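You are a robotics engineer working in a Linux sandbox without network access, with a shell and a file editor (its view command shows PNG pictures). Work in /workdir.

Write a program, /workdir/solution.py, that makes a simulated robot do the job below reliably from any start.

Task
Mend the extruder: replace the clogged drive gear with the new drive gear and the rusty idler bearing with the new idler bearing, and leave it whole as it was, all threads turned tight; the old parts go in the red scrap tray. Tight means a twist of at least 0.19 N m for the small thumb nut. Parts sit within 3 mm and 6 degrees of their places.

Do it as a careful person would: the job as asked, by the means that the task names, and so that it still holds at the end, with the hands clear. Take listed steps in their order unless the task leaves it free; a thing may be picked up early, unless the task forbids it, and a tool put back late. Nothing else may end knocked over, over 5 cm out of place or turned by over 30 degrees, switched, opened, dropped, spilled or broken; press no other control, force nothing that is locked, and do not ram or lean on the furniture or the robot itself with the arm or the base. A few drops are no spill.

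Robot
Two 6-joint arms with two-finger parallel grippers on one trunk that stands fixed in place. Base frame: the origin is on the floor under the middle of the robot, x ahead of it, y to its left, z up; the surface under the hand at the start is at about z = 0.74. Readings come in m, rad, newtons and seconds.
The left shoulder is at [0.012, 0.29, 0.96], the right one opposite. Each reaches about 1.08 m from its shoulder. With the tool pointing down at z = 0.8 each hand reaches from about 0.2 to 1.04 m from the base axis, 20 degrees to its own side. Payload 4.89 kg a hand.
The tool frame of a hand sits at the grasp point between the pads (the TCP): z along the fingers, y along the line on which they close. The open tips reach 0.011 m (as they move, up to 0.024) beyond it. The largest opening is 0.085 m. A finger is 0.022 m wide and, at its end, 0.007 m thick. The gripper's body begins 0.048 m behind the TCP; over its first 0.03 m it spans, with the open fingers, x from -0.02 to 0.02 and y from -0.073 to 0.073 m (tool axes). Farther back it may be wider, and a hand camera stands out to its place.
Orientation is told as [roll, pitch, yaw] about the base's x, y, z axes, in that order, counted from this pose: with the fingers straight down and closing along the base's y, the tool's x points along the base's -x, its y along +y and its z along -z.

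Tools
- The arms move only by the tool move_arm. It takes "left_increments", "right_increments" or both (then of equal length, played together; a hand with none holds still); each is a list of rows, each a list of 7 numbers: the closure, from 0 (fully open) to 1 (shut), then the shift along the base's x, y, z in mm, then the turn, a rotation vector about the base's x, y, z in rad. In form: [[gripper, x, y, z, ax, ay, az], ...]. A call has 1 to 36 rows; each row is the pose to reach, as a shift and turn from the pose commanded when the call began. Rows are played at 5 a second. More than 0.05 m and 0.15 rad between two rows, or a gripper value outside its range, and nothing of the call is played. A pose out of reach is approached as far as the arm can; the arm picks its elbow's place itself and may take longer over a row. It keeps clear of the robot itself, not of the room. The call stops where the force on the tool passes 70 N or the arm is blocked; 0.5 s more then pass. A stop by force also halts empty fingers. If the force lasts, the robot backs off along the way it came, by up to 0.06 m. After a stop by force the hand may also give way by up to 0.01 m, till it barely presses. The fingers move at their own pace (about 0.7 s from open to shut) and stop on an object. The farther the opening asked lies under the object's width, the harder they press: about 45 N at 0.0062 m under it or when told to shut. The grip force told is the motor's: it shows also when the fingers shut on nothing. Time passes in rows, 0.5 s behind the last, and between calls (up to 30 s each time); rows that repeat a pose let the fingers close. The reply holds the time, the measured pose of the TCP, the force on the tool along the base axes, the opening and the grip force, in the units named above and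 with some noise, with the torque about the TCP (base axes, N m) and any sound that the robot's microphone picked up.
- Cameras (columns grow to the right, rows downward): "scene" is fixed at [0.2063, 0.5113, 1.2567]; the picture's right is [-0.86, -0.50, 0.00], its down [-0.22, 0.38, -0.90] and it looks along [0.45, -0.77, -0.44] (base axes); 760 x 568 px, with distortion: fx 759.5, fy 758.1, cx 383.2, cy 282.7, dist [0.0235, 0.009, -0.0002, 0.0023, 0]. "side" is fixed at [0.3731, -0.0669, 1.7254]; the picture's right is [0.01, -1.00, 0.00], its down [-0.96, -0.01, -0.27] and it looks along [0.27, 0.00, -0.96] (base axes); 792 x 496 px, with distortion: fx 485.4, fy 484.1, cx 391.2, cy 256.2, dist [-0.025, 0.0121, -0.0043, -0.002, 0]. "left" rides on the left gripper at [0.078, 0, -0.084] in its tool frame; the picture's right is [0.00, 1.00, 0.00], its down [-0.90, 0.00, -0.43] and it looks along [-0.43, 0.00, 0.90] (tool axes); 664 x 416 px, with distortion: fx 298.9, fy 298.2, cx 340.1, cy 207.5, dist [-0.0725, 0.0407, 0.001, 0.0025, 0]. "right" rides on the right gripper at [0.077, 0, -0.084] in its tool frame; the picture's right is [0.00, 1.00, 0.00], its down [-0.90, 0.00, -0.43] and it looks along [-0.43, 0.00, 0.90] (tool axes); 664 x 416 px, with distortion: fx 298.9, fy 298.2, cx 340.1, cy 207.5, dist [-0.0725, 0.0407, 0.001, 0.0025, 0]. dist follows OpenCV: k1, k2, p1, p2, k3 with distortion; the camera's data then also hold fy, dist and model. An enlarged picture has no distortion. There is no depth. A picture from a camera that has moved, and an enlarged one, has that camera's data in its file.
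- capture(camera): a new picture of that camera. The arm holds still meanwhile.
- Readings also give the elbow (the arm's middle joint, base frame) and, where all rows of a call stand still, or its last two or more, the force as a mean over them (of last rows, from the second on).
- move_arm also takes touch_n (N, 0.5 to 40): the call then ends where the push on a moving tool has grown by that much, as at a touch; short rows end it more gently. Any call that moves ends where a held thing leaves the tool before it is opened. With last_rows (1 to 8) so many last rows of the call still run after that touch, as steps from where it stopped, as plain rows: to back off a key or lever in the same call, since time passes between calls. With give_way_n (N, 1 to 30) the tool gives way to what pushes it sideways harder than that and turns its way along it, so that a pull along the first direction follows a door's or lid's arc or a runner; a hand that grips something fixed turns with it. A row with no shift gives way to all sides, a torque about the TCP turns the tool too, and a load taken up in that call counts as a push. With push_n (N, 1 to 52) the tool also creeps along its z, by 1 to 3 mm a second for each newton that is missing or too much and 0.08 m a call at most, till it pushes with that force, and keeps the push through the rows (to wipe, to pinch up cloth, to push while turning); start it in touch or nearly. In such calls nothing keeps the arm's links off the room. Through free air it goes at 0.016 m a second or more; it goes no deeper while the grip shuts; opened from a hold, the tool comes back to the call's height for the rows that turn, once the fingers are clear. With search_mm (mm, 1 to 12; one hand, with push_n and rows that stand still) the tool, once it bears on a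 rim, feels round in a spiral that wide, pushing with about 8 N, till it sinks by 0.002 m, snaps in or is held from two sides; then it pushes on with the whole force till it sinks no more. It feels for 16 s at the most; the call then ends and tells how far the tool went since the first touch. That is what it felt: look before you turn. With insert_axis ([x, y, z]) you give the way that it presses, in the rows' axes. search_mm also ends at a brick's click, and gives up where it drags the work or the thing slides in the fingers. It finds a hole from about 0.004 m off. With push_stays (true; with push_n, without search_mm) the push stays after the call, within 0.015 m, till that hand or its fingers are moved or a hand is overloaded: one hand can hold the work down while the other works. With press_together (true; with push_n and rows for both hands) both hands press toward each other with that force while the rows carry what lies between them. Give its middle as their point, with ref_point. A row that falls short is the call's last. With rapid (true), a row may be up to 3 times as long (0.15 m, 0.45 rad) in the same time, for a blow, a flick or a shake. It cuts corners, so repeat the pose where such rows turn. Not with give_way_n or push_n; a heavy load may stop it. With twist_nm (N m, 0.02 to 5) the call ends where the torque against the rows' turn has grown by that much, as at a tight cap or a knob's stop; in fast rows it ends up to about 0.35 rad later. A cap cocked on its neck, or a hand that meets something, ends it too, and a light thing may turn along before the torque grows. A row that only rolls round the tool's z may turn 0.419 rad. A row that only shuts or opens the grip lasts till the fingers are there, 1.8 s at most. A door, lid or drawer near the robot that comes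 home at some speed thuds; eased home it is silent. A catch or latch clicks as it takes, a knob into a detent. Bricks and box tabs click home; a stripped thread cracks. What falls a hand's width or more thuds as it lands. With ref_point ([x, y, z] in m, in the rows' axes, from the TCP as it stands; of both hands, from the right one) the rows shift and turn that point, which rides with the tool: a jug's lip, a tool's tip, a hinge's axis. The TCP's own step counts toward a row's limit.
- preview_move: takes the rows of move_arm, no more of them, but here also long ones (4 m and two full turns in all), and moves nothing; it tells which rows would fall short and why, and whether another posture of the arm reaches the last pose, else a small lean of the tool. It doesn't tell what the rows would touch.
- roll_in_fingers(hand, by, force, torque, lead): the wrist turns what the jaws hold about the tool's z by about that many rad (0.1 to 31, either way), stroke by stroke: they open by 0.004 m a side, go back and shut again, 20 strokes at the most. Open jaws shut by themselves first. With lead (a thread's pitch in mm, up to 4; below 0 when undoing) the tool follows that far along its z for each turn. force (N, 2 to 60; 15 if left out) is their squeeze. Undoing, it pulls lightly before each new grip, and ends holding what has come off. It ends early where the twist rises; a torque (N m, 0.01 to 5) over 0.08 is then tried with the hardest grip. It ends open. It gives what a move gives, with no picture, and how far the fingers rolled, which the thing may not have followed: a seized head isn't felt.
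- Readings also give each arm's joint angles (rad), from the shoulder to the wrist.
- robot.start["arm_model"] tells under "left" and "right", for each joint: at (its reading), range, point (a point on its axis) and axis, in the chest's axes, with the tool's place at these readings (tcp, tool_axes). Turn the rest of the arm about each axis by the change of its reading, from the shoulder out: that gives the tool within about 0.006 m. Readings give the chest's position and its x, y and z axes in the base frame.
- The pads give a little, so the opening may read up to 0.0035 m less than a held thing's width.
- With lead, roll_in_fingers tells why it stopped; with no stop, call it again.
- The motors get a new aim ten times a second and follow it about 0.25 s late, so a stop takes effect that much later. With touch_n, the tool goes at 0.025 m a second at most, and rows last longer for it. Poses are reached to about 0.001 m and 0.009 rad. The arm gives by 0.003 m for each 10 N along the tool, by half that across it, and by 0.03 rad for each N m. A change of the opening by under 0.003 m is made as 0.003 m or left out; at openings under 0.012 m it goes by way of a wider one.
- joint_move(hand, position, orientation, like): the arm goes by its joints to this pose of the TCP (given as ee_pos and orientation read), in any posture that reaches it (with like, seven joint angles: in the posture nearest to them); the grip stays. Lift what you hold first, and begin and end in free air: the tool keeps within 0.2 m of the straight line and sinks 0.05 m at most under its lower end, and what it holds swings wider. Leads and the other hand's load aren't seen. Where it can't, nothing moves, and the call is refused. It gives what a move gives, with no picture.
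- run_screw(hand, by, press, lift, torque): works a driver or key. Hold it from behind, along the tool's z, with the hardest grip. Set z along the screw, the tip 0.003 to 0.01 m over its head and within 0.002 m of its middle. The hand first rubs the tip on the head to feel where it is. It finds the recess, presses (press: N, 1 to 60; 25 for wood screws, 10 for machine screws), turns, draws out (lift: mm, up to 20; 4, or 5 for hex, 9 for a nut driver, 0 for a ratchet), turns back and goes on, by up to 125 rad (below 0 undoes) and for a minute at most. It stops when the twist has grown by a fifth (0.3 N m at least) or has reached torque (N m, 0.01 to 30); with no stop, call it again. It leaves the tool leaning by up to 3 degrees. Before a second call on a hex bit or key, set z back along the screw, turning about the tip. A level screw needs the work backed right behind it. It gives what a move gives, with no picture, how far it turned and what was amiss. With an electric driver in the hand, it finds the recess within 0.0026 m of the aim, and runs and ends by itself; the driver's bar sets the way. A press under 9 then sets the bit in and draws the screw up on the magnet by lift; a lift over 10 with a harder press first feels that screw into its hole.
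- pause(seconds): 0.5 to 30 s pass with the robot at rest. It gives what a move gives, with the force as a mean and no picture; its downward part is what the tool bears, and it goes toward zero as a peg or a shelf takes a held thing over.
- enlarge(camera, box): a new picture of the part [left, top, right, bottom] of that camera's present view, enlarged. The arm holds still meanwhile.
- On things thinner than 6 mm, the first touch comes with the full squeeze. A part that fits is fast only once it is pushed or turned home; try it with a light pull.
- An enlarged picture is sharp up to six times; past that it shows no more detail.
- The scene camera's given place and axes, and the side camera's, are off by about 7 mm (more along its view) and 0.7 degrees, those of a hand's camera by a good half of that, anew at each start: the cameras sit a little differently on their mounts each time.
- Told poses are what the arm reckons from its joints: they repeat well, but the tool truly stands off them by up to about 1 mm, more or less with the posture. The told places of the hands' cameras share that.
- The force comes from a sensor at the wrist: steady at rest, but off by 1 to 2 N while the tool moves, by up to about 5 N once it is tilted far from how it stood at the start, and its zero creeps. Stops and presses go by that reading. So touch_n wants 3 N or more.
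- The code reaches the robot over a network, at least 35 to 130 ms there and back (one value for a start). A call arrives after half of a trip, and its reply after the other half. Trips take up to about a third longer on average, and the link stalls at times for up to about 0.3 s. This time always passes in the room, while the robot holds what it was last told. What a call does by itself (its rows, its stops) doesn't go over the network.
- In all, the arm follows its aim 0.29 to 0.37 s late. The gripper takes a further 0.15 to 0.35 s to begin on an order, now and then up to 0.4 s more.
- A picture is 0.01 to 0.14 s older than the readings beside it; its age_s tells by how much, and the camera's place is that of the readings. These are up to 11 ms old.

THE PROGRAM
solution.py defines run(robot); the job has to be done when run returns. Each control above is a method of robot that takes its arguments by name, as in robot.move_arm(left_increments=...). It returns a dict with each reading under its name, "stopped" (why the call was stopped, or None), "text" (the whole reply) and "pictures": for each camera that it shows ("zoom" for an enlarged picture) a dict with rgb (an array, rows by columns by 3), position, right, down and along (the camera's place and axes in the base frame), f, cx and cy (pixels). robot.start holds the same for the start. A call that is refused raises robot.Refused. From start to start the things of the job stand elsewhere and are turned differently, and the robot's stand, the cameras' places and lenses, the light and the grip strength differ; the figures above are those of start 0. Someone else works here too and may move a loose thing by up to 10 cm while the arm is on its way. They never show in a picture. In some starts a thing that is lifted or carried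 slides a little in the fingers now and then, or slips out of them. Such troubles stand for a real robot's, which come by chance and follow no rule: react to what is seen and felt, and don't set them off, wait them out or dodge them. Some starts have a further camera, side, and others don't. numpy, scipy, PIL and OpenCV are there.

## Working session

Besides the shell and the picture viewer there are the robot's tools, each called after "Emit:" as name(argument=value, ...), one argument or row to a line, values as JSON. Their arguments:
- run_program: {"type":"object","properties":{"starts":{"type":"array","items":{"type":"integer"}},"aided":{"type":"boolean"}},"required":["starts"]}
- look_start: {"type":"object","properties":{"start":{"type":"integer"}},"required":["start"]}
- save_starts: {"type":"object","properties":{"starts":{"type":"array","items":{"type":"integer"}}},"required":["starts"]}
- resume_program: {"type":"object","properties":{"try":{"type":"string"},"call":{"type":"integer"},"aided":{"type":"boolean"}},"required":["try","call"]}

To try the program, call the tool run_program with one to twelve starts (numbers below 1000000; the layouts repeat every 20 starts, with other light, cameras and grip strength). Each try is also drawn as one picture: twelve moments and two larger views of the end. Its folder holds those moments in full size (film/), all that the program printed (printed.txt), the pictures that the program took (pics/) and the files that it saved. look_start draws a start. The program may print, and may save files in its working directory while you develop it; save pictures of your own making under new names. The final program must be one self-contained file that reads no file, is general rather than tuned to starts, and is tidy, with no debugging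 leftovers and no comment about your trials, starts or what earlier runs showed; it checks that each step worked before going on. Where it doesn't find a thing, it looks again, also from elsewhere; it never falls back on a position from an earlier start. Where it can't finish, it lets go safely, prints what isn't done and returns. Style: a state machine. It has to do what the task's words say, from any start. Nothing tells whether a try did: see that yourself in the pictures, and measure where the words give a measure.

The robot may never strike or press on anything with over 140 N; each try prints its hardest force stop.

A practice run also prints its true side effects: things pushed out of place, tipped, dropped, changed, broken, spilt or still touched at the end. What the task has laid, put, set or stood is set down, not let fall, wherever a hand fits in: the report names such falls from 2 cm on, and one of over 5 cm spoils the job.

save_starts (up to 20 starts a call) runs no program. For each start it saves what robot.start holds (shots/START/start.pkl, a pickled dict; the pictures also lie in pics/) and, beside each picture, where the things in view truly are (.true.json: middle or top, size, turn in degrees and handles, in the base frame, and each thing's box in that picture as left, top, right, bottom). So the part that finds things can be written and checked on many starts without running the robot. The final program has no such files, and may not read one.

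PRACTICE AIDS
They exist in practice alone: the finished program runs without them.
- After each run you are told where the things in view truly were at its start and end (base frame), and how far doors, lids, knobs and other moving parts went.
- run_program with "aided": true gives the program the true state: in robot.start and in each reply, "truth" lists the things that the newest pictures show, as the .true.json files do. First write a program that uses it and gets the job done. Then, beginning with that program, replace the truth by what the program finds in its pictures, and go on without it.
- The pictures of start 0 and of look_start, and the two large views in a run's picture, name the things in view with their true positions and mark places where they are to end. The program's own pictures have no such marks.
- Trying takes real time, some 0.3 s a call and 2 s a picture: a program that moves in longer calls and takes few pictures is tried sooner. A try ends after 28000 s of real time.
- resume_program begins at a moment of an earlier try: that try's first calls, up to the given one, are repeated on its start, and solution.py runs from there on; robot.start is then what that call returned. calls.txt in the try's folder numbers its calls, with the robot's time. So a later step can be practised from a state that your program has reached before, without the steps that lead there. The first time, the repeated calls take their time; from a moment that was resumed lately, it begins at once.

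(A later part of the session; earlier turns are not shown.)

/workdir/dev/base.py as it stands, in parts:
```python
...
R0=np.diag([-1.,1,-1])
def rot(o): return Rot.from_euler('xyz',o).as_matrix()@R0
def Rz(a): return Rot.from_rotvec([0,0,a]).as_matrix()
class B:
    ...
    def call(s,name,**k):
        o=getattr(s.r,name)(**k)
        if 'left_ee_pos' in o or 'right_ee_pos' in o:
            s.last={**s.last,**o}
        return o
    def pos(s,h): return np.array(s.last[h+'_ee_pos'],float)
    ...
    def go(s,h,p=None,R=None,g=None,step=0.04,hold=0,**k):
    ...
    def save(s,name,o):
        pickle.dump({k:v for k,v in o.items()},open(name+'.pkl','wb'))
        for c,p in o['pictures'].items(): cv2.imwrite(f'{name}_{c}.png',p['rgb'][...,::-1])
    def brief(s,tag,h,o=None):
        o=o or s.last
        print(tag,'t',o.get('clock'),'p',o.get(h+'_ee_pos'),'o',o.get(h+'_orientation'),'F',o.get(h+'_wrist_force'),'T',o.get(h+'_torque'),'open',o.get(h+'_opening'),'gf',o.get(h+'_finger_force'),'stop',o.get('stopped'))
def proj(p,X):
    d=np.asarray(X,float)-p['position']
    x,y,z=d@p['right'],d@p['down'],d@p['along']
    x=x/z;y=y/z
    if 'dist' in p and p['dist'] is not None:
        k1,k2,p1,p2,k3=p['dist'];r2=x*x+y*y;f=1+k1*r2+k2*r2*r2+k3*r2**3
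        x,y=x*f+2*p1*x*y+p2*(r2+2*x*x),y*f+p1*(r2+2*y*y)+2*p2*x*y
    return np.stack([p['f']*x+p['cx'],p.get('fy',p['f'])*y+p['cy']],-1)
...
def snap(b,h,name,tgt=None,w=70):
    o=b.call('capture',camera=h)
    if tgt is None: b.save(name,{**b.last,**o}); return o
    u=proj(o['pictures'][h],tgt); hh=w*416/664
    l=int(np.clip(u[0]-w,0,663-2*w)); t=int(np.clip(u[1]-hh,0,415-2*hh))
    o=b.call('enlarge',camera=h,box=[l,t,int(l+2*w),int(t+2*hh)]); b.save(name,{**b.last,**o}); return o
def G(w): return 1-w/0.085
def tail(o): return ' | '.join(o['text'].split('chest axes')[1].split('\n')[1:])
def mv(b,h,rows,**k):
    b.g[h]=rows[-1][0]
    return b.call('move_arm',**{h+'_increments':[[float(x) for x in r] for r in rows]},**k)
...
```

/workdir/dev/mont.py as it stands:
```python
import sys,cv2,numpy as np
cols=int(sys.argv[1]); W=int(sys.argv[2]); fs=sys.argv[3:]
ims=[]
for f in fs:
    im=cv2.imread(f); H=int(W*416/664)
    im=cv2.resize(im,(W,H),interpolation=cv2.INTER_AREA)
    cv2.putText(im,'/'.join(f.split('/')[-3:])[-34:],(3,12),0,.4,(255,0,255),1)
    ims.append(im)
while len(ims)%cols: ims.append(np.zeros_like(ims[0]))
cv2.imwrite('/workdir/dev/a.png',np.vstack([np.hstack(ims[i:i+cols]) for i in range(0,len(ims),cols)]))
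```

Emit:
resume_program(
  try="007_start20",
  call=110,
  aided=true,
)

```text
start 20: the program ran to its end; ended at 514 s after 70 calls; force stops 1, the hardest at 94 N; side effects: none; picture: runs/008_start20/film.png
truly, at the start (base frame, m): extruder body middle [0.549, -0.067, 0.787], turned -152.0 degrees; new drive gear middle [0.665, -0.197, 0.747], turned -149.0 degrees; new idler bearing middle [0.721, 0.106, 0.749], turned 66.0 degrees; extruder cover middle [0.549, -0.067, 0.807], turned -152.0 degrees; small thumb nut middle [0.582, -0.05, 0.826], turned -152.0 degrees; small thumb nut middle [0.516, -0.084, 0.826], turned -152.0 degrees; clogged drive gear middle [0.559, -0.062, 0.801], turned -152.0 degrees; rusty idler bearing middle [0.539, -0.072, 0.801], turned -152.0 degrees; red scrap tray top [0.69, -0.353, 0.744], turned -73.0 degrees; scrap tray middle [0.69, -0.353, 0.752], turned -73.0 degrees; extruder spares tray middle [0.668, 0.143, 0.744], turned -91.0 degrees
truly, at the end (base frame, m): extruder body middle [0.708, -0.371, 0.811], turned -151.0 degrees; new drive gear middle [0.561, -0.063, 0.747], turned -121.0 degrees; new idler bearing middle [0.538, -0.077, 0.745], turned 94.0 degrees; extruder cover middle [0.42, -0.12, 0.753], turned -180.0 degrees; small thumb nut middle [0.42, -0.26, 0.746], turned -56.0 degrees; small thumb nut middle [0.42, -0.2, 0.746], turned 140.0 degrees; clogged drive gear middle [0.692, -0.33, 0.751], turned -151.0 degrees; rusty idler bearing middle [0.698, -0.376, 0.825], turned -152.0 degrees; extruder spares tray middle [0.668, 0.143, 0.744], turned -91.0 degrees; scrap tray middle [0.7, -0.351, 0.752], turned -71.0 degrees; leaflet middle [0.911, -0.074, 0.873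], turned -80.0 degrees
, -0.11, -0.01] open 0.018 gf 44.6 stop None
touch t 406.4 p [0.6902, -0.3277, 0.7714] o [-0.002, 0.005, 0.492] F [-0.7, 0.1, 1.5] T [-0.01, -0.12, 0.01] open 0.018 gf 44.6 stop stopped in row 5 (right hand): the force on the tool changed by as much as was asked; the commanded pose now lies on the row's line, as far along as the tool got
at ob t 414.7 p [0.5342, -0.0754, 0.8215] o [-0.002, -0.002, 0.491] F [-0.9, 0.2, 0.2] T [-0.02, -0.15, -0.01] open 0.0296 gf 0.1 stop None
grip t 416.1 p [0.5341, -0.0752, 0.8216] o [0.0, -0.002, 0.491] F [-1.5, 1.3, 0.0] T [0.01, -0.12, -0.01] open 0.022 gf 45.1 stop None
lift t 417.4 p [0.5337, -0.0754, 0.8215] o [0.0, 0.0, 0.491] F [-3.8, -1.7, 0.2] T [0.02, -0.07, 0.0] open 0.022 gf 44.7 stop stopped in row 3 (right hand): the force on the tool changed by as much as was asked; the commanded pose now lies on the row's line, as far along as the tool got
lifted t 418.6 p [0.534, -0.0754, 0.8743] o [0.0, 0.002, 0.491] F [-0.3, 0.9, -9.2] T [-0.17, 0.04, 0.01] open 0.022 gf 44.9 stop None
touch t 423.8 p [0.6944, -0.3786, 0.842] o [0.0, -0.002, 0.491] F [-0.1, 0.9, -6.9] T [-0.09, -0.04, 0.0] open 0.022 gf 44.8 stop stopped in row 2 (right hand): the force on the tool changed by as much as was asked; the commanded pose now lies on the row's line, as far along as the tool got
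at ng t 441.4 p [0.6716, -0.1972, 0.7665] o [-0.005, 0.002, 0.002] F [-1.2, 0.6, 1.2] T [-0.09, -0.19, 0.0] open 0.0325 gf 0.0 stop None
grip t 442.7 p [0.6715, -0.1972, 0.7654] o [-0.005, 0.002, 0.002] F [-1.3, 0.1, 1.0] T [-0.02, -0.19, 0.01] open 0.018 gf 44.5 stop None
insert t 450.6 p [0.5637, -0.0595, 0.8174] o [0.0, 0.002, 0.487] F [-0.7, 0.8, 0.3] T [-0.13, -0.12, 0.0] open 0.018 gf 44.8 stop None
search t 471.6 p [0.5666, -0.0597, 0.7648] o [0.004, 0.0, 0.478] F [-1.1, 2.5, 7.4] T [-0.2, -0.01, 0.03] open 0.018 gf 45.0 stop None
stops so far: 1, the hardest at 94 N
at nb t 480.6 p [0.7155, 0.1063, 0.7704] o [-0.003, -0.004, -0.002] F [-0.1, 0.6, 0.5] T [-0.09, -0.05, 0.01] open 0.0316 gf 0.1 stop None
grip t 482.2 p [0.7155, 0.1062, 0.7704] o [-0.003, -0.004, -0.002] F [-0.3, 0.6, 0.7] T [-0.09, -0.06, 0.0] open 0.022 gf 44.5 stop None
insert t 490.3 p [0.5341, -0.0755, 0.8195] o [0.002, 0.002, 0.493] F [-0.9, 0.5, 0.3] T [-0.06, -0.14, 0.0] open 0.022 gf 45.0 stop None
search t 511.5 p [0.5342, -0.0791, 0.7652] o [-0.003, -0.004, 0.477] F [2.5, 1.2, 6.9] T [0.0, -0.02, -0.02] open 0.0215 gf 44.6 stop None
stops so far: 1, the hardest at 94 N
```

```bash
cd /workdir/runs/008*; cat printed.txt | cut -c1-200; python3 /workdir/dev/mont.py 3 500 og_grip_zoom.png og_held_zoom.png ob_held_zoom.png bare0_zoom.png bare1_zoom.png ng_over_zoom.png ng_held_zoom.png ng_in_zoom.png nb_over_zoom.png nb_held_zoom.png nb_in_zoom.png
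```

```text
at og t 396.1 p [0.5633, -0.0594, 0.8213] o [-0.002, 0.005, 0.492] F [-0.2, 0.5, 0.0] T [-0.08, -0.04, 0.0] open 0.0261 gf 0.0 stop None
grip t 397.6 p [0.5632, -0.0594, 0.8213] o [-0.002, 0.005, 0.492] F [-0.5, 0.9, 0.1] T [-0.12, -0.08, 0.0] open 0.018 gf 44.3 stop None
lift t 399.8 p [0.5633, -0.0595, 0.8411] o [-0.002, 0.005, 0.492] F [-0.7, 0.3, -0.5] T [-0.04, -0.09, -0.01] open 0.018 gf 45.0 stop None
lifted t 400.8 p [0.5636, -0.0586, 0.8751] o [-0.002, 0.005, 0.492] F [-0.6, 0.5, -0.6] T [-0.08, -0.11, -0.01] open 0.018 gf 44.6 stop None
touch t 406.4 p [0.6902, -0.3277, 0.7714] o [-0.002, 0.005, 0.492] F [-0.7, 0.1, 1.5] T [-0.01, -0.12, 0.01] open 0.018 gf 44.6 stop stopped in row 5 (right hand): the force on the tool changed by as 
at ob t 414.7 p [0.5342, -0.0754, 0.8215] o [-0.002, -0.002, 0.491] F [-0.9, 0.2, 0.2] T [-0.02, -0.15, -0.01] open 0.0296 gf 0.1 stop None
grip t 416.1 p [0.5341, -0.0752, 0.8216] o [0.0, -0.002, 0.491] F [-1.5, 1.3, 0.0] T [0.01, -0.12, -0.01] open 0.022 gf 45.1 stop None
lift t 417.4 p [0.5337, -0.0754, 0.8215] o [0.0, 0.0, 0.491] F [-3.8, -1.7, 0.2] T [0.02, -0.07, 0.0] open 0.022 gf 44.7 stop stopped in row 3 (right hand): the force on the tool changed by as much as
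lifted t 418.6 p [0.534, -0.0754, 0.8743] o [0.0, 0.002, 0.491] F [-0.3, 0.9, -9.2] T [-0.17, 0.04, 0.01] open 0.022 gf 44.9 stop None
touch t 423.8 p [0.6944, -0.3786, 0.842] o [0.0, -0.002, 0.491] F [-0.1, 0.9, -6.9] T [-0.09, -0.04, 0.0] open 0.022 gf 44.8 stop stopped in row 2 (right hand): the force on the tool changed by as muc
at ng t 441.4 p [0.6716, -0.1972, 0.7665] o [-0.005, 0.002, 0.002] F [-1.2, 0.6, 1.2] T [-0.09, -0.19, 0.0] open 0.0325 gf 0.0 stop None
grip t 442.7 p [0.6715, -0.1972, 0.7654] o [-0.005, 0.002, 0.002] F [-1.3, 0.1, 1.0] T [-0.02, -0.19, 0.01] open 0.018 gf 44.5 stop None
insert t 450.6 p [0.5637, -0.0595, 0.8174] o [0.0, 0.002, 0.487] F [-0.7, 0.8, 0.3] T [-0.13, -0.12, 0.0] open 0.018 gf 44.8 stop None
search t 471.6 p [0.5666, -0.0597, 0.7648] o [0.004, 0.0, 0.478] F [-1.1, 2.5, 7.4] T [-0.2, -0.01, 0.03] open 0.018 gf 45.0 stop None
stops so far: 1, the hardest at 94 N
at nb t 480.6 p [0.7155, 0.1063, 0.7704] o [-0.003, -0.004, -0.002] F [-0.1, 0.6, 0.5] T [-0.09, -0.05, 0.01] open 0.0316 gf 0.1 stop None
grip t 482.2 p [0.7155, 0.1062, 0.7704] o [-0.003, -0.004, -0.002] F [-0.3, 0.6, 0.7] T [-0.09, -0.06, 0.0] open 0.022 gf 44.5 stop None
insert t 490.3 p [0.5341, -0.0755, 0.8195] o [0.002, 0.002, 0.493] F [-0.9, 0.5, 0.3] T [-0.06, -0.14, 0.0] open 0.022 gf 45.0 stop None
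search t 511.5 p [0.5342, -0.0791, 0.7652] o [-0.003, -0.004, 0.477] F [2.5, 1.2, 6.9] T [0.0, -0.02, -0.02] open 0.0215 gf 44.6 stop None
stops so far: 1, the hardest at 94 N
```

View /workdir/dev/a.png

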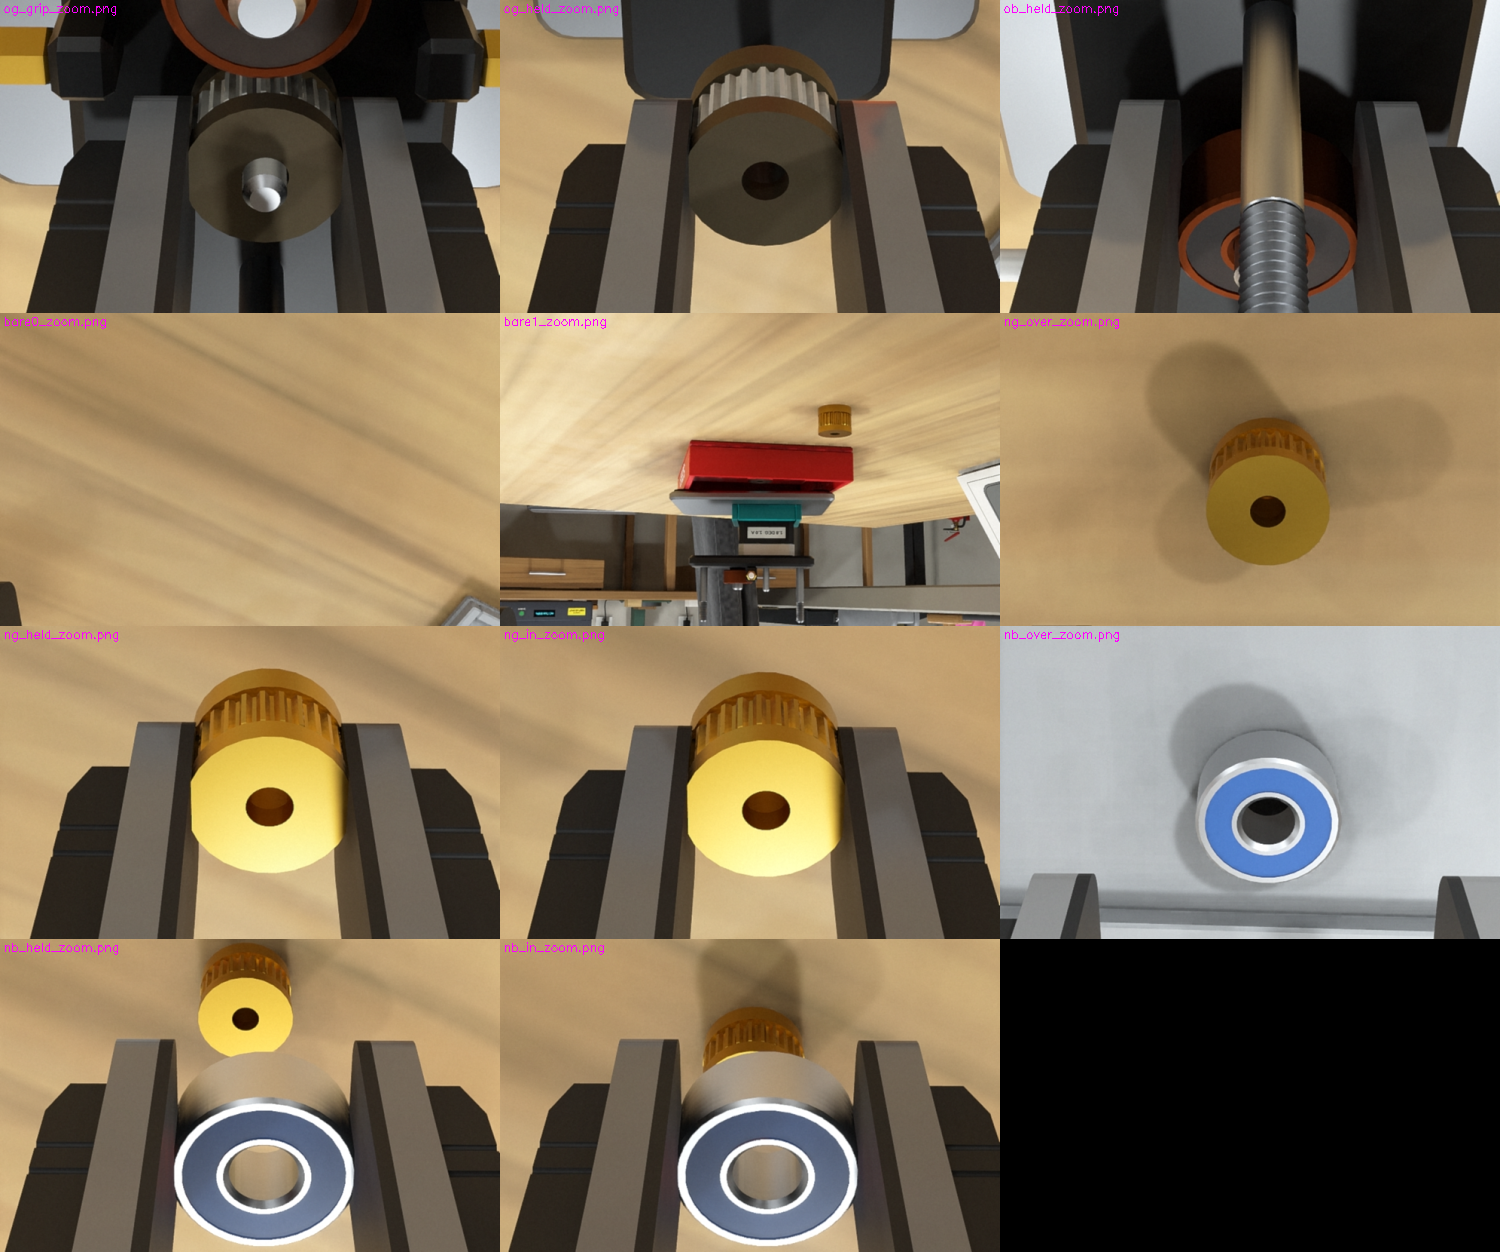

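```bash
cd /workdir; sed -n 120,128p runs/008*/calls.txt; cat > dev/t8.py <<'E'
def run(robot):
    b=B(robot); h='right'
    ex=np.array([0.5485,-0.0673,0.]); yaw=np.radians(28); u=np.array([np.cos(yaw),np.sin(yaw),0]); Z=np.array([0,0,1.])
    R=Rz(yaw)@R0
    # left: camera toward +u, tilted
    al=np.radians(35)
    RL=Rz(yaw+np.pi)@Rot.from_rotvec([0,-al,0]).as_matrix()@R0
    print(RL)
    w=Rot.from_matrix(RL@b.R('left').T).as_rotvec()
    tip=ex+u*0.014+Z*0.8005
    pl=tip-RL[:,2]*0.024
    d=pl+Z*0.08-b.pos('left')
    print(robot.preview_move(left_increments=[[0.,*(d*1000),*w]])['text'])
    b.go('left',[0.55,0.15,0.98],rot([0,0,-1.5]),g=G(0.014)); b.brief('L','left')
    b.go('left',pl+Z*0.08,RL); b.brief('L','left'); print(b.last['left_joint angles'])
    b.go('left',pl+Z*0.004,step=0.01,touch_n=5); b.brief('L','left')
    o=mv(b,'left',[[b.g['left'],0,0,0,0,0,0]]*10,push_n=40,push_stays=True,insert_axis=[0,0,-1]); b.brief('Lpush','left'); print(tail(o))
    p=ex-u*0.017
    b.go(h,p+Z*0.875,R,g=G(0.030)); b.brief('R',h)
    b.go(h,p+Z*(0.7975+0.0238),step=0.005,touch_n=4); b.brief('at ',h)
    b.go(h,g=1); b.brief('grip',h)
    b.save('two',b.call('capture',camera='scene'))
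    for i in range(12):
        o=mv(b,h,[[1,0,0,1.5,0,0,0]]*2); print(i,o[h+'_ee_pos'],o[h+'_wrist_force'],o[h+'_torque'],o['left_ee_pos'],o['left_wrist_force'],o['stopped'])
    snap(b,h,'ob_held',b.pos(h)-Z*0.018,w=110)
E
cat dev/base.py dev/t8.py > solution.py
```

```text
120 401.0 s enlarge
121 403.4 s move_arm
122 404.8 s move_arm
123 406.4 s move_arm
124 407.8 s move_arm
125 409.2 s move_arm
126 411.7 s move_arm
127 414.7 s move_arm
128 416.1 s move_arm
```

Emit:
resume_program(
  try="008_start20",
  call=125,
  aided=true,
)

```text
start 20: the program ran to its end; ended at 443 s after 23 calls; force stops 0; side effects: ex base is still touched; picture: runs/009_start20/film.png
truly, at the start (base frame, m): extruder body middle [0.549, -0.067, 0.787], turned -152.0 degrees; new drive gear middle [0.665, -0.197, 0.747], turned -149.0 degrees; new idler bearing middle [0.721, 0.106, 0.749], turned 66.0 degrees; extruder cover middle [0.549, -0.067, 0.807], turned -152.0 degrees; small thumb nut middle [0.582, -0.05, 0.826], turned -152.0 degrees; small thumb nut middle [0.516, -0.084, 0.826], turned -152.0 degrees; clogged drive gear middle [0.559, -0.062, 0.801], turned -152.0 degrees; rusty idler bearing middle [0.539, -0.072, 0.801], turned -152.0 degrees; red scrap tray top [0.69, -0.353, 0.744], turned -73.0 degrees; scrap tray middle [0.69, -0.353, 0.752], turned -73.0 degrees; extruder spares tray middle [0.668, 0.143, 0.744], turned -91.0 degrees
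truly, at the end (base frame, m): extruder body middle [0.549, -0.067, 0.787], turned -152.0 degrees; new drive gear middle [0.665, -0.197, 0.747], turned -149.0 degrees; new idler bearing middle [0.721, 0.106, 0.749], turned 66.0 degrees; extruder cover middle [0.42, -0.12, 0.753], turned -180.0 degrees; small thumb nut middle [0.42, -0.26, 0.746], turned -56.0 degrees; small thumb nut middle [0.42, -0.2, 0.746], turned 140.0 degrees; clogged drive gear middle [0.685, -0.33, 0.751], turned -152.0 degrees; rusty idler bearing middle [0.539, -0.073, 0.801], turned -152.0 degrees; red scrap tray top [0.69, -0.353, 0.744], turned -73.0 degrees; extruder spares tray middle [0.668, 0.143, 0.744], turned -91.0 degrees; scrap tray middle [0.69, -0.353, 0.752], turned -73.0 degrees; leaflet middle [0.911, -0.074, 0.873], turned -80.0 degrees
.1497, 0.9795] o [0.0, -0.003, -1.501] F [-0.6, 0.4, 0.0] T [-0.07, -0.05, 0.02] open 0.0139 gf 0.1 stop None
L t 415.0 p [0.5729, -0.0537, 0.9007] o [0.0, -0.606, -2.654] F [-0.4, -1.8, 0.7] T [0.11, -0.12, -0.21] open 0.0139 gf 0.0 stop None
[0.394, 0.733, 0.0, 1.192, 1.51, 1.115, -2.358]
L t 418.8 p [0.5736, -0.0546, 0.8243] o [0.002, -0.607, -2.654] F [-0.5, -1.7, 1.0] T [0.1, -0.17, -0.18] open 0.0139 gf 0.0 stop None
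Lpush t 421.6 p [0.574, -0.0547, 0.82] o [0.0, -0.616, -2.653] F [-9.2, 1.9, 39.6] T [0.21, 0.28, -0.26] open 0.0148 gf 3.3 stop None

R t 424.9 p [0.5346, -0.0756, 0.875] o [0.003, 0.001, 0.483] F [-0.3, 0.3, 0.1] T [-0.03, -0.07, 0.0] open 0.0296 gf 0.1 stop None
at  t 427.4 p [0.5338, -0.0761, 0.8387] o [0.003, 0.0, 0.483] F [-0.4, 0.5, -0.6] T [-0.07, -0.06, 0.01] open 0.0296 gf 0.0 stop stopped in row 10 (right hand): the force on the tool changed by as much as was asked (hand on the other arm); the commanded pose now lies on the row's line, as far along as the tool got
grip t 428.7 p [0.5338, -0.0757, 0.8388] o [0.004, -0.002, 0.484] F [-0.9, 0.6, -0.1] T [-0.04, -0.14, 0.04] open 0.0 gf 36.7 stop None
0 [0.5341, -0.0761, 0.8403] [-0.8, 0.7, -0.2] [-0.09, -0.13, 0.0] [0.574, -0.0548, 0.82] [-9.2, 1.7, 39.4] None
1 [0.5334, -0.0756, 0.8419] [-0.7, 0.3, 0.0] [-0.03, -0.11, 0.0] [0.574, -0.0548, 0.82] [-9.3, 1.6, 39.4] None
2 [0.5338, -0.0761, 0.8434] [-0.4, 0.5, 0.2] [-0.05, -0.07, -0.01] [0.574, -0.0548, 0.82] [-9.3, 1.8, 39.4] None
3 [0.5339, -0.0753, 0.8446] [-0.3, 0.4, -0.6] [-0.04, -0.07, -0.02] [0.574, -0.0548, 0.82] [-9.3, 1.8, 39.4] None
4 [0.5342, -0.0759, 0.8462] [-0.4, 0.1, -0.4] [-0.01, -0.07, 0.0] [0.574, -0.0548, 0.82] [-9.2, 1.6, 39.2] None
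5 [0.5333, -0.0757, 0.8478] [-0.1, 0.3, -0.2] [-0.05, -0.01, 0.02] [0.574, -0.0548, 0.82] [-9.2, 1.8, 39.3] None
6 [0.5341, -0.0752, 0.8494] [-0.3, 0.3, -0.3] [-0.05, -0.03, 0.0] [0.574, -0.0548, 0.82] [-9.2, 1.8, 39.3] None
7 [0.5345, -0.0753, 0.851] [-0.4, 0.4, -0.9] [-0.06, -0.07, -0.02] [0.574, -0.0548, 0.82] [-9.4, 1.7, 39.4] None
8 [0.5335, -0.075, 0.8525] [-0.3, 0.5, -1.5] [-0.05, -0.07, -0.01] [0.574, -0.0548, 0.82] [-9.3, 1.7, 39.4] None
9 [0.5339, -0.0755, 0.8541] [-1.0, 0.4, -0.9] [-0.06, -0.14, -0.01] [0.574, -0.0548, 0.82] [-9.3, 1.6, 39.4] None
10 [0.5338, -0.0758, 0.8556] [-0.9, 0.0, -0.6] [0.0, -0.13, -0.01] [0.574, -0.0548, 0.82] [-9.3, 1.8, 39.5] None
11 [0.5332, -0.0756, 0.8571] [-0.6, 0.3, -0.6] [-0.05, -0.08, -0.01] [0.574, -0.0548, 0.82] [-9.3, 1.9, 39.1] None
```

```bash
cd /workdir/runs/009*; cat printed.txt | cut -c1-220; python3 /workdir/dev/mont.py 2 664 two_scene.png ob_held_zoom.png
```

```text
[[ 0.72326833  0.46947156 -0.50643793]
 [ 0.38456859 -0.88294759 -0.26927783]
 [-0.57357644  0.         -0.81915204]]
every row is in reach
L t 412.2 p [0.5494, 0.1497, 0.9795] o [0.0, -0.003, -1.501] F [-0.6, 0.4, 0.0] T [-0.07, -0.05, 0.02] open 0.0139 gf 0.1 stop None
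L t 415.0 p [0.5729, -0.0537, 0.9007] o [0.0, -0.606, -2.654] F [-0.4, -1.8, 0.7] T [0.11, -0.12, -0.21] open 0.0139 gf 0.0 stop None
[0.394, 0.733, 0.0, 1.192, 1.51, 1.115, -2.358]
L t 418.8 p [0.5736, -0.0546, 0.8243] o [0.002, -0.607, -2.654] F [-0.5, -1.7, 1.0] T [0.1, -0.17, -0.18] open 0.0139 gf 0.0 stop None
Lpush t 421.6 p [0.574, -0.0547, 0.82] o [0.0, -0.616, -2.653] F [-9.2, 1.9, 39.6] T [0.21, 0.28, -0.26] open 0.0148 gf 3.3 stop None

R t 424.9 p [0.5346, -0.0756, 0.875] o [0.003, 0.001, 0.483] F [-0.3, 0.3, 0.1] T [-0.03, -0.07, 0.0] open 0.0296 gf 0.1 stop None
at  t 427.4 p [0.5338, -0.0761, 0.8387] o [0.003, 0.0, 0.483] F [-0.4, 0.5, -0.6] T [-0.07, -0.06, 0.01] open 0.0296 gf 0.0 stop stopped in row 10 (right hand): the force on the tool changed by as much as was asked (hand
grip t 428.7 p [0.5338, -0.0757, 0.8388] o [0.004, -0.002, 0.484] F [-0.9, 0.6, -0.1] T [-0.04, -0.14, 0.04] open 0.0 gf 36.7 stop None
0 [0.5341, -0.0761, 0.8403] [-0.8, 0.7, -0.2] [-0.09, -0.13, 0.0] [0.574, -0.0548, 0.82] [-9.2, 1.7, 39.4] None
1 [0.5334, -0.0756, 0.8419] [-0.7, 0.3, 0.0] [-0.03, -0.11, 0.0] [0.574, -0.0548, 0.82] [-9.3, 1.6, 39.4] None
2 [0.5338, -0.0761, 0.8434] [-0.4, 0.5, 0.2] [-0.05, -0.07, -0.01] [0.574, -0.0548, 0.82] [-9.3, 1.8, 39.4] None
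3 [0.5339, -0.0753, 0.8446] [-0.3, 0.4, -0.6] [-0.04, -0.07, -0.02] [0.574, -0.0548, 0.82] [-9.3, 1.8, 39.4] None
4 [0.5342, -0.0759, 0.8462] [-0.4, 0.1, -0.4] [-0.01, -0.07, 0.0] [0.574, -0.0548, 0.82] [-9.2, 1.6, 39.2] None
5 [0.5333, -0.0757, 0.8478] [-0.1, 0.3, -0.2] [-0.05, -0.01, 0.02] [0.574, -0.0548, 0.82] [-9.2, 1.8, 39.3] None
6 [0.5341, -0.0752, 0.8494] [-0.3, 0.3, -0.3] [-0.05, -0.03, 0.0] [0.574, -0.0548, 0.82] [-9.2, 1.8, 39.3] None
7 [0.5345, -0.0753, 0.851] [-0.4, 0.4, -0.9] [-0.06, -0.07, -0.02] [0.574, -0.0548, 0.82] [-9.4, 1.7, 39.4] None
8 [0.5335, -0.075, 0.8525] [-0.3, 0.5, -1.5] [-0.05, -0.07, -0.01] [0.574, -0.0548, 0.82] [-9.3, 1.7, 39.4] None
9 [0.5339, -0.0755, 0.8541] [-1.0, 0.4, -0.9] [-0.06, -0.14, -0.01] [0.574, -0.0548, 0.82] [-9.3, 1.6, 39.4] None
10 [0.5338, -0.0758, 0.8556] [-0.9, 0.0, -0.6] [0.0, -0.13, -0.01] [0.574, -0.0548, 0.82] [-9.3, 1.8, 39.5] None
11 [0.5332, -0.0756, 0.8571] [-0.6, 0.3, -0.6] [-0.05, -0.08, -0.01] [0.574, -0.0548, 0.82] [-9.3, 1.9, 39.1] None
```

View /workdir/dev/a.png

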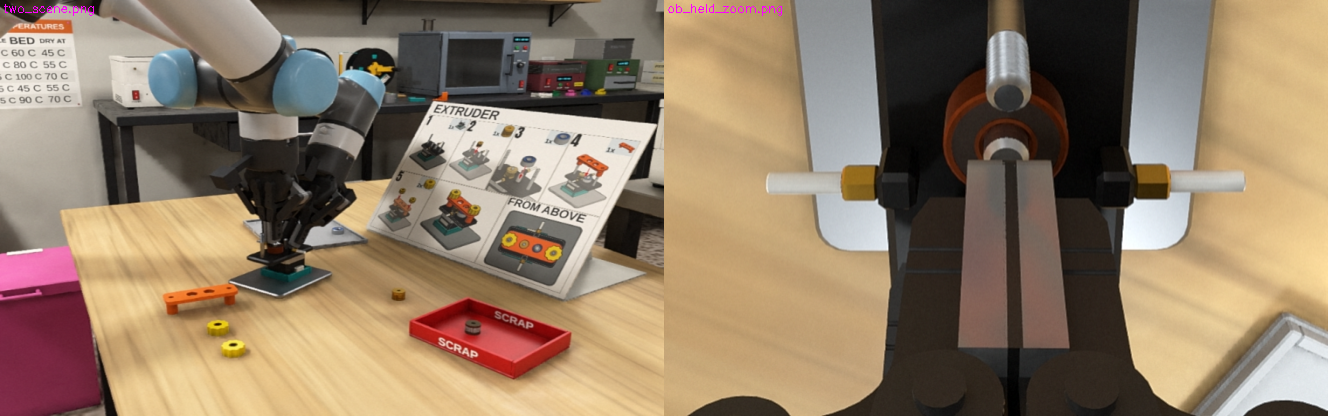

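```bash
cd /workdir; cat > dev/kin.py <<'E'
import numpy as np,pickle,cv2
from scipy.spatial.transform import Rotation as Rot
def fk(m,q,chest=np.array([0,0,.96])):
    R=np.eye(3);t=np.zeros(3);P=[];A=[]
    for p,a,q0,qq in zip(m['point'],m['axis'],m['at'],q):
        p=R@np.array(p)+t;a=R@np.array(a,float);P.append(p+chest);A.append(a)
        D=Rot.from_rotvec(a*(qq-q0)).as_matrix()
        R=D@R;t=D@(t-p)+p
    return np.array(P),np.array(A),R@np.array(m['tcp'])+t+chest,R@np.array(m['tool_axes']).T
E
python3 - <<'E'
import sys; sys.path.insert(0,'dev')
from kin import *; from base import proj
np.set_printoptions(precision=3,suppress=True)
st=pickle.load(open('shots/0/start.pkl','rb'))
o=pickle.load(open('runs/009_start20/ob_held.pkl','rb'))
pic=pickle.load(open('runs/009_start20/two.pkl','rb'))['pictures']['scene']
im=cv2.resize(pic['rgb'][...,::-1],None,fx=2,fy=2,interpolation=cv2.INTER_CUBIC)
for h in('left','right'):
    P,A,t,R=fk(st['arm_model'][h],o[h+'_joint angles']); print(h,P,t,o[h+'_ee_pos'])
    pts=proj(pic,np.vstack([P[3:],t]))*2
    cv2.polylines(im,[pts.astype(np.int32)],False,(0,255,0) if h=='left' else (0,0,255),2)
cv2.imwrite('dev/a.png',im[:800,100:1000])
E
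```

```text
left [[ 0.06   0.42   0.96 ]
 [ 0.007  0.293  0.96 ]
 [ 0.007  0.293  0.96 ]
 [ 0.346  0.294  1.248]
 [ 0.663  0.163  1.058]
 [ 0.614  0.045  1.058]
 [ 0.647 -0.017  0.935]] [ 0.575 -0.055  0.819] [0.574, -0.0548, 0.82]
right [[ 0.06  -0.42   0.96 ]
 [ 0.007 -0.293  0.96 ]
 [ 0.007 -0.293  0.96 ]
 [ 0.214 -0.348  1.35 ]
 [ 0.491 -0.232  1.098]
 [ 0.442 -0.115  1.098]
 [ 0.534 -0.076  0.998]] [ 0.534 -0.076  0.856] [0.5332, -0.0756, 0.8571]
```

View /workdir/dev/a.png

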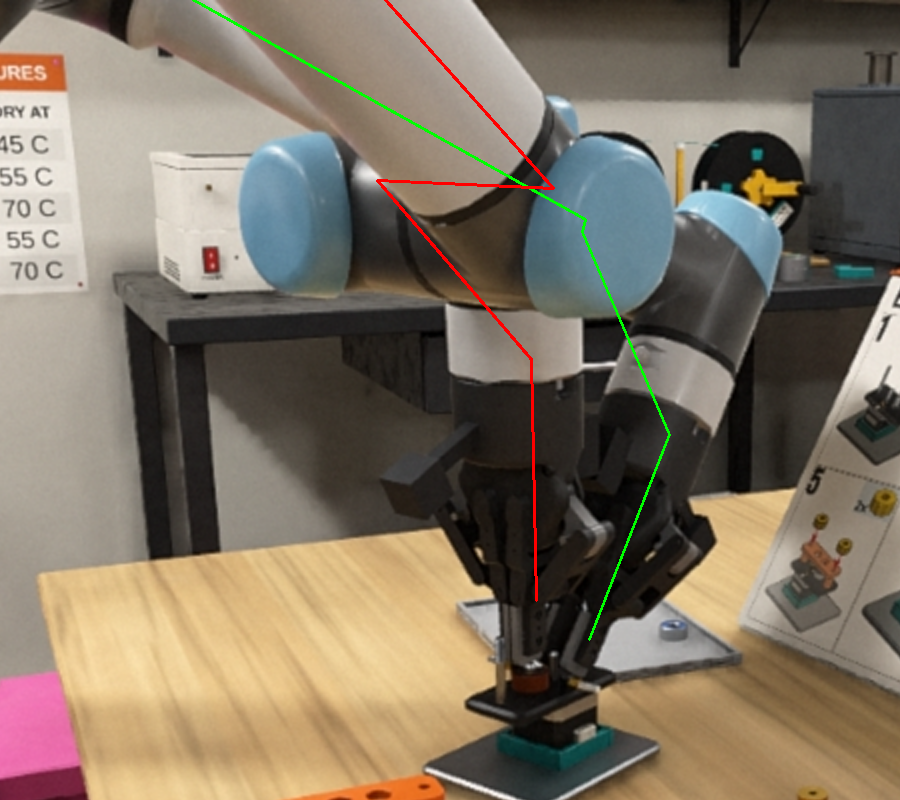

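```bash
cd /workdir; sed -i 's/al=np.radians(35)/al=np.radians(52)/; s/tip=ex+u\*0.014+Z\*0.8005/tip=ex+u*0.018+Z*0.803/' dev/t8.py; cat dev/base.py dev/t8.py > solution.py
```

```text
(no output)
```

Emit:
resume_program(
  try="008_start20",
  call=125,
  aided=true,
)

```text
start 20: the program ran to its end; ended at 444 s after 23 calls; force stops 0; side effects: ex base is still touched; ex idler old is still touched; picture: runs/010_start20/film.png
truly, at the start (base frame, m): extruder body middle [0.549, -0.067, 0.787], turned -152.0 degrees; new drive gear middle [0.665, -0.197, 0.747], turned -149.0 degrees; new idler bearing middle [0.721, 0.106, 0.749], turned 66.0 degrees; extruder cover middle [0.549, -0.067, 0.807], turned -152.0 degrees; small thumb nut middle [0.582, -0.05, 0.826], turned -152.0 degrees; small thumb nut middle [0.516, -0.084, 0.826], turned -152.0 degrees; clogged drive gear middle [0.559, -0.062, 0.801], turned -152.0 degrees; rusty idler bearing middle [0.539, -0.072, 0.801], turned -152.0 degrees; red scrap tray top [0.69, -0.353, 0.744], turned -73.0 degrees; scrap tray middle [0.69, -0.353, 0.752], turned -73.0 degrees; extruder spares tray middle [0.668, 0.143, 0.744], turned -91.0 degrees
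truly, at the end (base frame, m): extruder body middle [0.549, -0.067, 0.787], turned -152.0 degrees; new drive gear middle [0.665, -0.197, 0.747], turned -149.0 degrees; new idler bearing middle [0.721, 0.106, 0.749], turned 66.0 degrees; extruder cover middle [0.42, -0.12, 0.753], turned -180.0 degrees; small thumb nut middle [0.42, -0.26, 0.746], turned -56.0 degrees; small thumb nut middle [0.42, -0.2, 0.746], turned 140.0 degrees; clogged drive gear middle [0.685, -0.33, 0.751], turned -152.0 degrees; rusty idler bearing middle [0.539, -0.073, 0.809], turned -152.0 degrees; red scrap tray top [0.69, -0.353, 0.744], turned -73.0 degrees; extruder spares tray middle [0.668, 0.143, 0.744], turned -91.0 degrees; leaflet middle [0.911, -0.074, 0.873], turned -80.0 degrees; scrap tray middle [0.69, -0.353, 0.752], turned -73.0 degrees
0.54359682  0.46947156 -0.6957722 ]
 [ 0.28903555 -0.88294759 -0.36994864]
 [-0.78801075  0.         -0.61566148]]
every row is in reach
L t 412.2 p [0.55, 0.1498, 0.9799] o [0.0, -0.002, -1.501] F [-0.5, 0.5, -0.1] T [-0.07, -0.02, 0.02] open 0.0139 gf 0.1 stop None
L t 415.3 p [0.5804, -0.0495, 0.8971] o [0.0, -0.906, -2.653] F [-0.1, -2.7, 1.1] T [0.1, -0.19, -0.4] open 0.0139 gf 0.0 stop None
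[0.333, 0.876, 0.0, 1.005, 1.168, 0.956, -2.555]
L t 419.1 p [0.5817, -0.0499, 0.823] o [0.002, -0.906, -2.653] F [-0.5, -2.9, 1.2] T [0.12, -0.22, -0.38] open 0.0139 gf 0.0 stop None
Lpush t 421.9 p [0.5823, -0.05, 0.8173] o [0.0, -0.923, -2.651] F [-6.8, 2.1, 40.0] T [0.01, 0.37, -0.48] open 0.0145 gf 2.2 stop None

R t 425.2 p [0.5344, -0.0757, 0.8751] o [0.003, 0.001, 0.483] F [-0.2, -0.5, 0.2] T [0.09, -0.02, -0.01] open 0.0296 gf 0.1 stop None
at  t 428.1 p [0.534, -0.0754, 0.821] o [0.003, 0.001, 0.483] F [-0.8, 0.3, 0.4] T [-0.03, -0.14, 0.01] open 0.0296 gf 0.0 stop None
grip t 429.5 p [0.5335, -0.0755, 0.8206] o [0.002, 0.0, 0.483] F [0.9, -0.4, 0.5] T [-0.09, -0.05, -0.02] open 0.022 gf 44.9 stop None
0 [0.5335, -0.0755, 0.8206] [-0.9, 1.9, -4.1] [-0.04, -0.06, 0.01] [0.5823, -0.05, 0.8173] [-6.8, 1.6, 40.0] None
1 [0.5336, -0.0755, 0.8206] [-1.4, 2.5, -7.5] [-0.06, -0.03, 0.01] [0.5823, -0.05, 0.8173] [-7.0, 1.8, 40.2] None
2 [0.5336, -0.0755, 0.8206] [-0.8, 2.9, -13.3] [-0.05, 0.03, 0.01] [0.5823, -0.05, 0.8173] [-7.2, 1.9, 40.4] None
3 [0.5336, -0.0755, 0.8207] [-0.9, 3.2, -16.4] [-0.06, 0.01, 0.02] [0.5823, -0.05, 0.8173] [-7.5, 2.0, 40.5] None
4 [0.5336, -0.0756, 0.821] [0.1, 3.1, -20.1] [-0.04, 0.06, 0.02] [0.5823, -0.05, 0.8173] [-7.5, 2.2, 40.6] None
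5 [0.5337, -0.0758, 0.8226] [-1.0, 2.3, -21.3] [-0.09, 0.07, 0.01] [0.5823, -0.05, 0.8173] [-7.6, 2.1, 40.5] None
6 [0.534, -0.0755, 0.8248] [-1.1, 0.3, -21.2] [-0.19, 0.06, -0.01] [0.5825, -0.05, 0.8173] [-7.7, 1.8, 40.5] None
7 [0.5337, -0.0756, 0.8259] [1.8, 0.7, -20.2] [-0.15, 0.01, -0.03] [0.5824, -0.0501, 0.8173] [-7.6, 2.3, 40.7] None
8 [0.5339, -0.0756, 0.8305] [-1.0, 1.8, -13.8] [0.0, -0.04, -0.02] [0.5823, -0.0501, 0.8173] [-7.4, 1.8, 40.3] None
9 [0.5339, -0.0756, 0.8305] [1.9, 1.4, -16.9] [-0.02, -0.06, -0.01] [0.5824, -0.0501, 0.8173] [-7.5, 2.1, 40.4] None
10 [0.5339, -0.0756, 0.8305] [2.6, 1.5, -19.5] [-0.02, -0.07, 0.0] [0.5824, -0.0501, 0.8173] [-7.7, 2.2, 40.6] None
11 [0.534, -0.0754, 0.8309] [3.2, 2.5, -22.3] [-0.06, -0.08, -0.02] [0.5824, -0.0501, 0.8173] [-7.8, 2.3, 40.7] None
```

```bash
cd /workdir/runs/010*; tail -n +5 printed.txt | cut -c1-220 | head -12; python3 /workdir/dev/mont.py 2 664 two_scene.png ob_held_zoom.png
```

```text
L t 412.2 p [0.55, 0.1498, 0.9799] o [0.0, -0.002, -1.501] F [-0.5, 0.5, -0.1] T [-0.07, -0.02, 0.02] open 0.0139 gf 0.1 stop None
L t 415.3 p [0.5804, -0.0495, 0.8971] o [0.0, -0.906, -2.653] F [-0.1, -2.7, 1.1] T [0.1, -0.19, -0.4] open 0.0139 gf 0.0 stop None
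[0.333, 0.876, 0.0, 1.005, 1.168, 0.956, -2.555]
L t 419.1 p [0.5817, -0.0499, 0.823] o [0.002, -0.906, -2.653] F [-0.5, -2.9, 1.2] T [0.12, -0.22, -0.38] open 0.0139 gf 0.0 stop None
Lpush t 421.9 p [0.5823, -0.05, 0.8173] o [0.0, -0.923, -2.651] F [-6.8, 2.1, 40.0] T [0.01, 0.37, -0.48] open 0.0145 gf 2.2 stop None

R t 425.2 p [0.5344, -0.0757, 0.8751] o [0.003, 0.001, 0.483] F [-0.2, -0.5, 0.2] T [0.09, -0.02, -0.01] open 0.0296 gf 0.1 stop None
at  t 428.1 p [0.534, -0.0754, 0.821] o [0.003, 0.001, 0.483] F [-0.8, 0.3, 0.4] T [-0.03, -0.14, 0.01] open 0.0296 gf 0.0 stop None
grip t 429.5 p [0.5335, -0.0755, 0.8206] o [0.002, 0.0, 0.483] F [0.9, -0.4, 0.5] T [-0.09, -0.05, -0.02] open 0.022 gf 44.9 stop None
0 [0.5335, -0.0755, 0.8206] [-0.9, 1.9, -4.1] [-0.04, -0.06, 0.01] [0.5823, -0.05, 0.8173] [-6.8, 1.6, 40.0] None
1 [0.5336, -0.0755, 0.8206] [-1.4, 2.5, -7.5] [-0.06, -0.03, 0.01] [0.5823, -0.05, 0.8173] [-7.0, 1.8, 40.2] None
2 [0.5336, -0.0755, 0.8206] [-0.8, 2.9, -13.3] [-0.05, 0.03, 0.01] [0.5823, -0.05, 0.8173] [-7.2, 1.9, 40.4] None
```

View /workdir/dev/a.png

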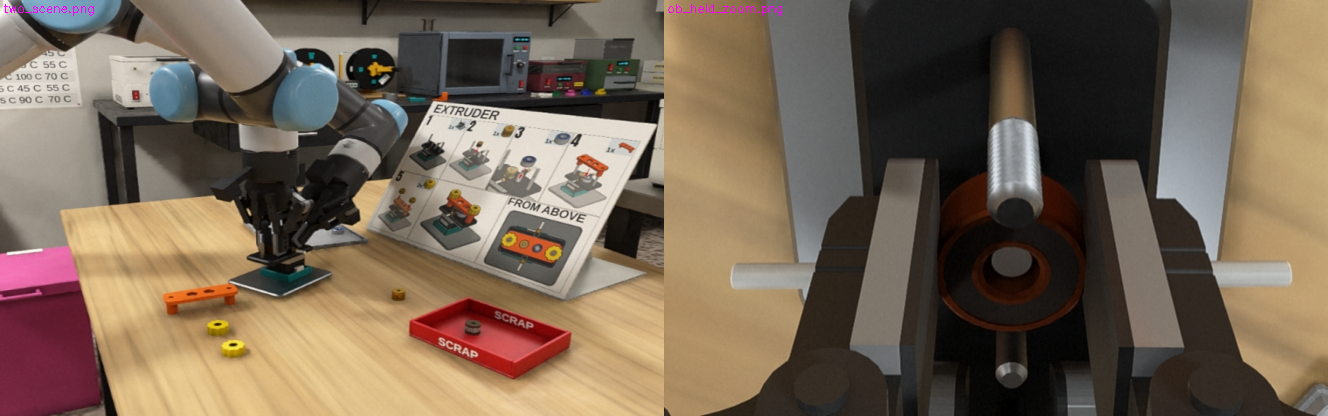

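```bash
cd /workdir; cat > dev/t9.py <<'E'
def run(robot):
    b=B(robot); h='right'; b.g[h]=1; b.g['left']=G(0.014)
    ex=np.array([0.5485,-0.0673,0.]); yaw=np.radians(28); u=np.array([np.cos(yaw),np.sin(yaw),0]); Z=np.array([0,0,1.])
    R=rot([0,0,yaw])
    for i in range(6):
        o=mv(b,h,[[1,0,0,3,0,0,0]]*2); print(i,o[h+'_ee_pos'],o[h+'_wrist_force'],o['left_wrist_force'],o['stopped'])
    b.go(h,b.pos(h)+Z*0.04)
    snap(b,h,'ob_held',b.pos(h)-Z*0.018,w=70)
    o=mv(b,'left',[[b.g['left'],0,0,z,0,0,0] for z in (4,8,12,16,30,60,90)]); b.brief('Lup','left')
    b.go('left',[0.55,0.15,0.98],rot([0,0,-1.5]))
    b.go('left',[0.5,0.42,1.05],rot([0,0,0]))
    q=np.array([0.69,-0.353-0.025,0])
    b.go(h,q+Z*0.875)
    b.go(h,q+Z*0.78)
    b.go(h,q+Z*0.76,step=0.003,touch_n=3); b.brief('touch',h)
    b.go(h,g=G(0.03))
    b.go(h,q+Z*0.875)
    b.go(h,ex+Z*0.87,R,g=0)
    snap(b,h,'bare0',ex+Z*0.81,w=110)
    R2=rot([0,-0.95,yaw-np.pi/2])
    b.go(h,ex+Z*0.805-R2[:,2]*0.085,R2)
    snap(b,h,'bare1',ex+Z*0.81,w=110)
    b.go(h,[0.52,-0.04,0.9],rot([0,0,0]))
    for name,sg,w,pp,z0,zs in(('ng',1,0.018,[0.665,-0.197,0],0.74,0.794),('nb',-1,0.022,[0.721,0.106,0],0.744,0.796)):
        pp=np.array(pp); p=pp+np.array([sg*0.006,0,0])
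        b.go(h,p+Z*0.875,rot([0,0,0]),g=G(0.04))
        b.go(h,p+Z*0.81)
        b.go(h,p+Z*(z0+0.0025+0.0238),step=0.01,touch_n=4,g=G(0.032)); b.brief('at '+name,h)
        b.go(h,g=1); b.brief('grip',h)
        b.go(h,p+Z*0.875)
        p=ex+u*sg*0.017
        b.go(h,p+Z*0.875,R)
        b.go(h,p+Z*0.845)
        snap(b,h,name+'_held',b.pos(h)-Z*0.018,w=70)
        o=b.go(h,p+Z*(zs+0.0238),step=0.002,touch_n=5); b.brief('insert',h)
        snap(b,h,name+'_in',b.pos(h)-Z*0.018,w=70)
        if b.pos(h)[2]>zs+0.029:
            o=mv(b,h,[[1,0,0,0,0,0,0]]*3,push_n=8,search_mm=3); b.brief('search',h); print(tail(o))
        for i in range(3):
            o=mv(b,h,[[1,0,0,-1.5,0,0,0]]*2); b.brief('push',h)
        b.go(h,g=G(w+0.008))
        b.go(h,p+Z*0.875)
    snap(b,h,'done',ex+Z*0.81,w=110)
E
cat dev/base.py dev/t9.py > solution.py; tail -1 runs/010*/calls.txt
```

```text
148 443.9 s enlarge
```

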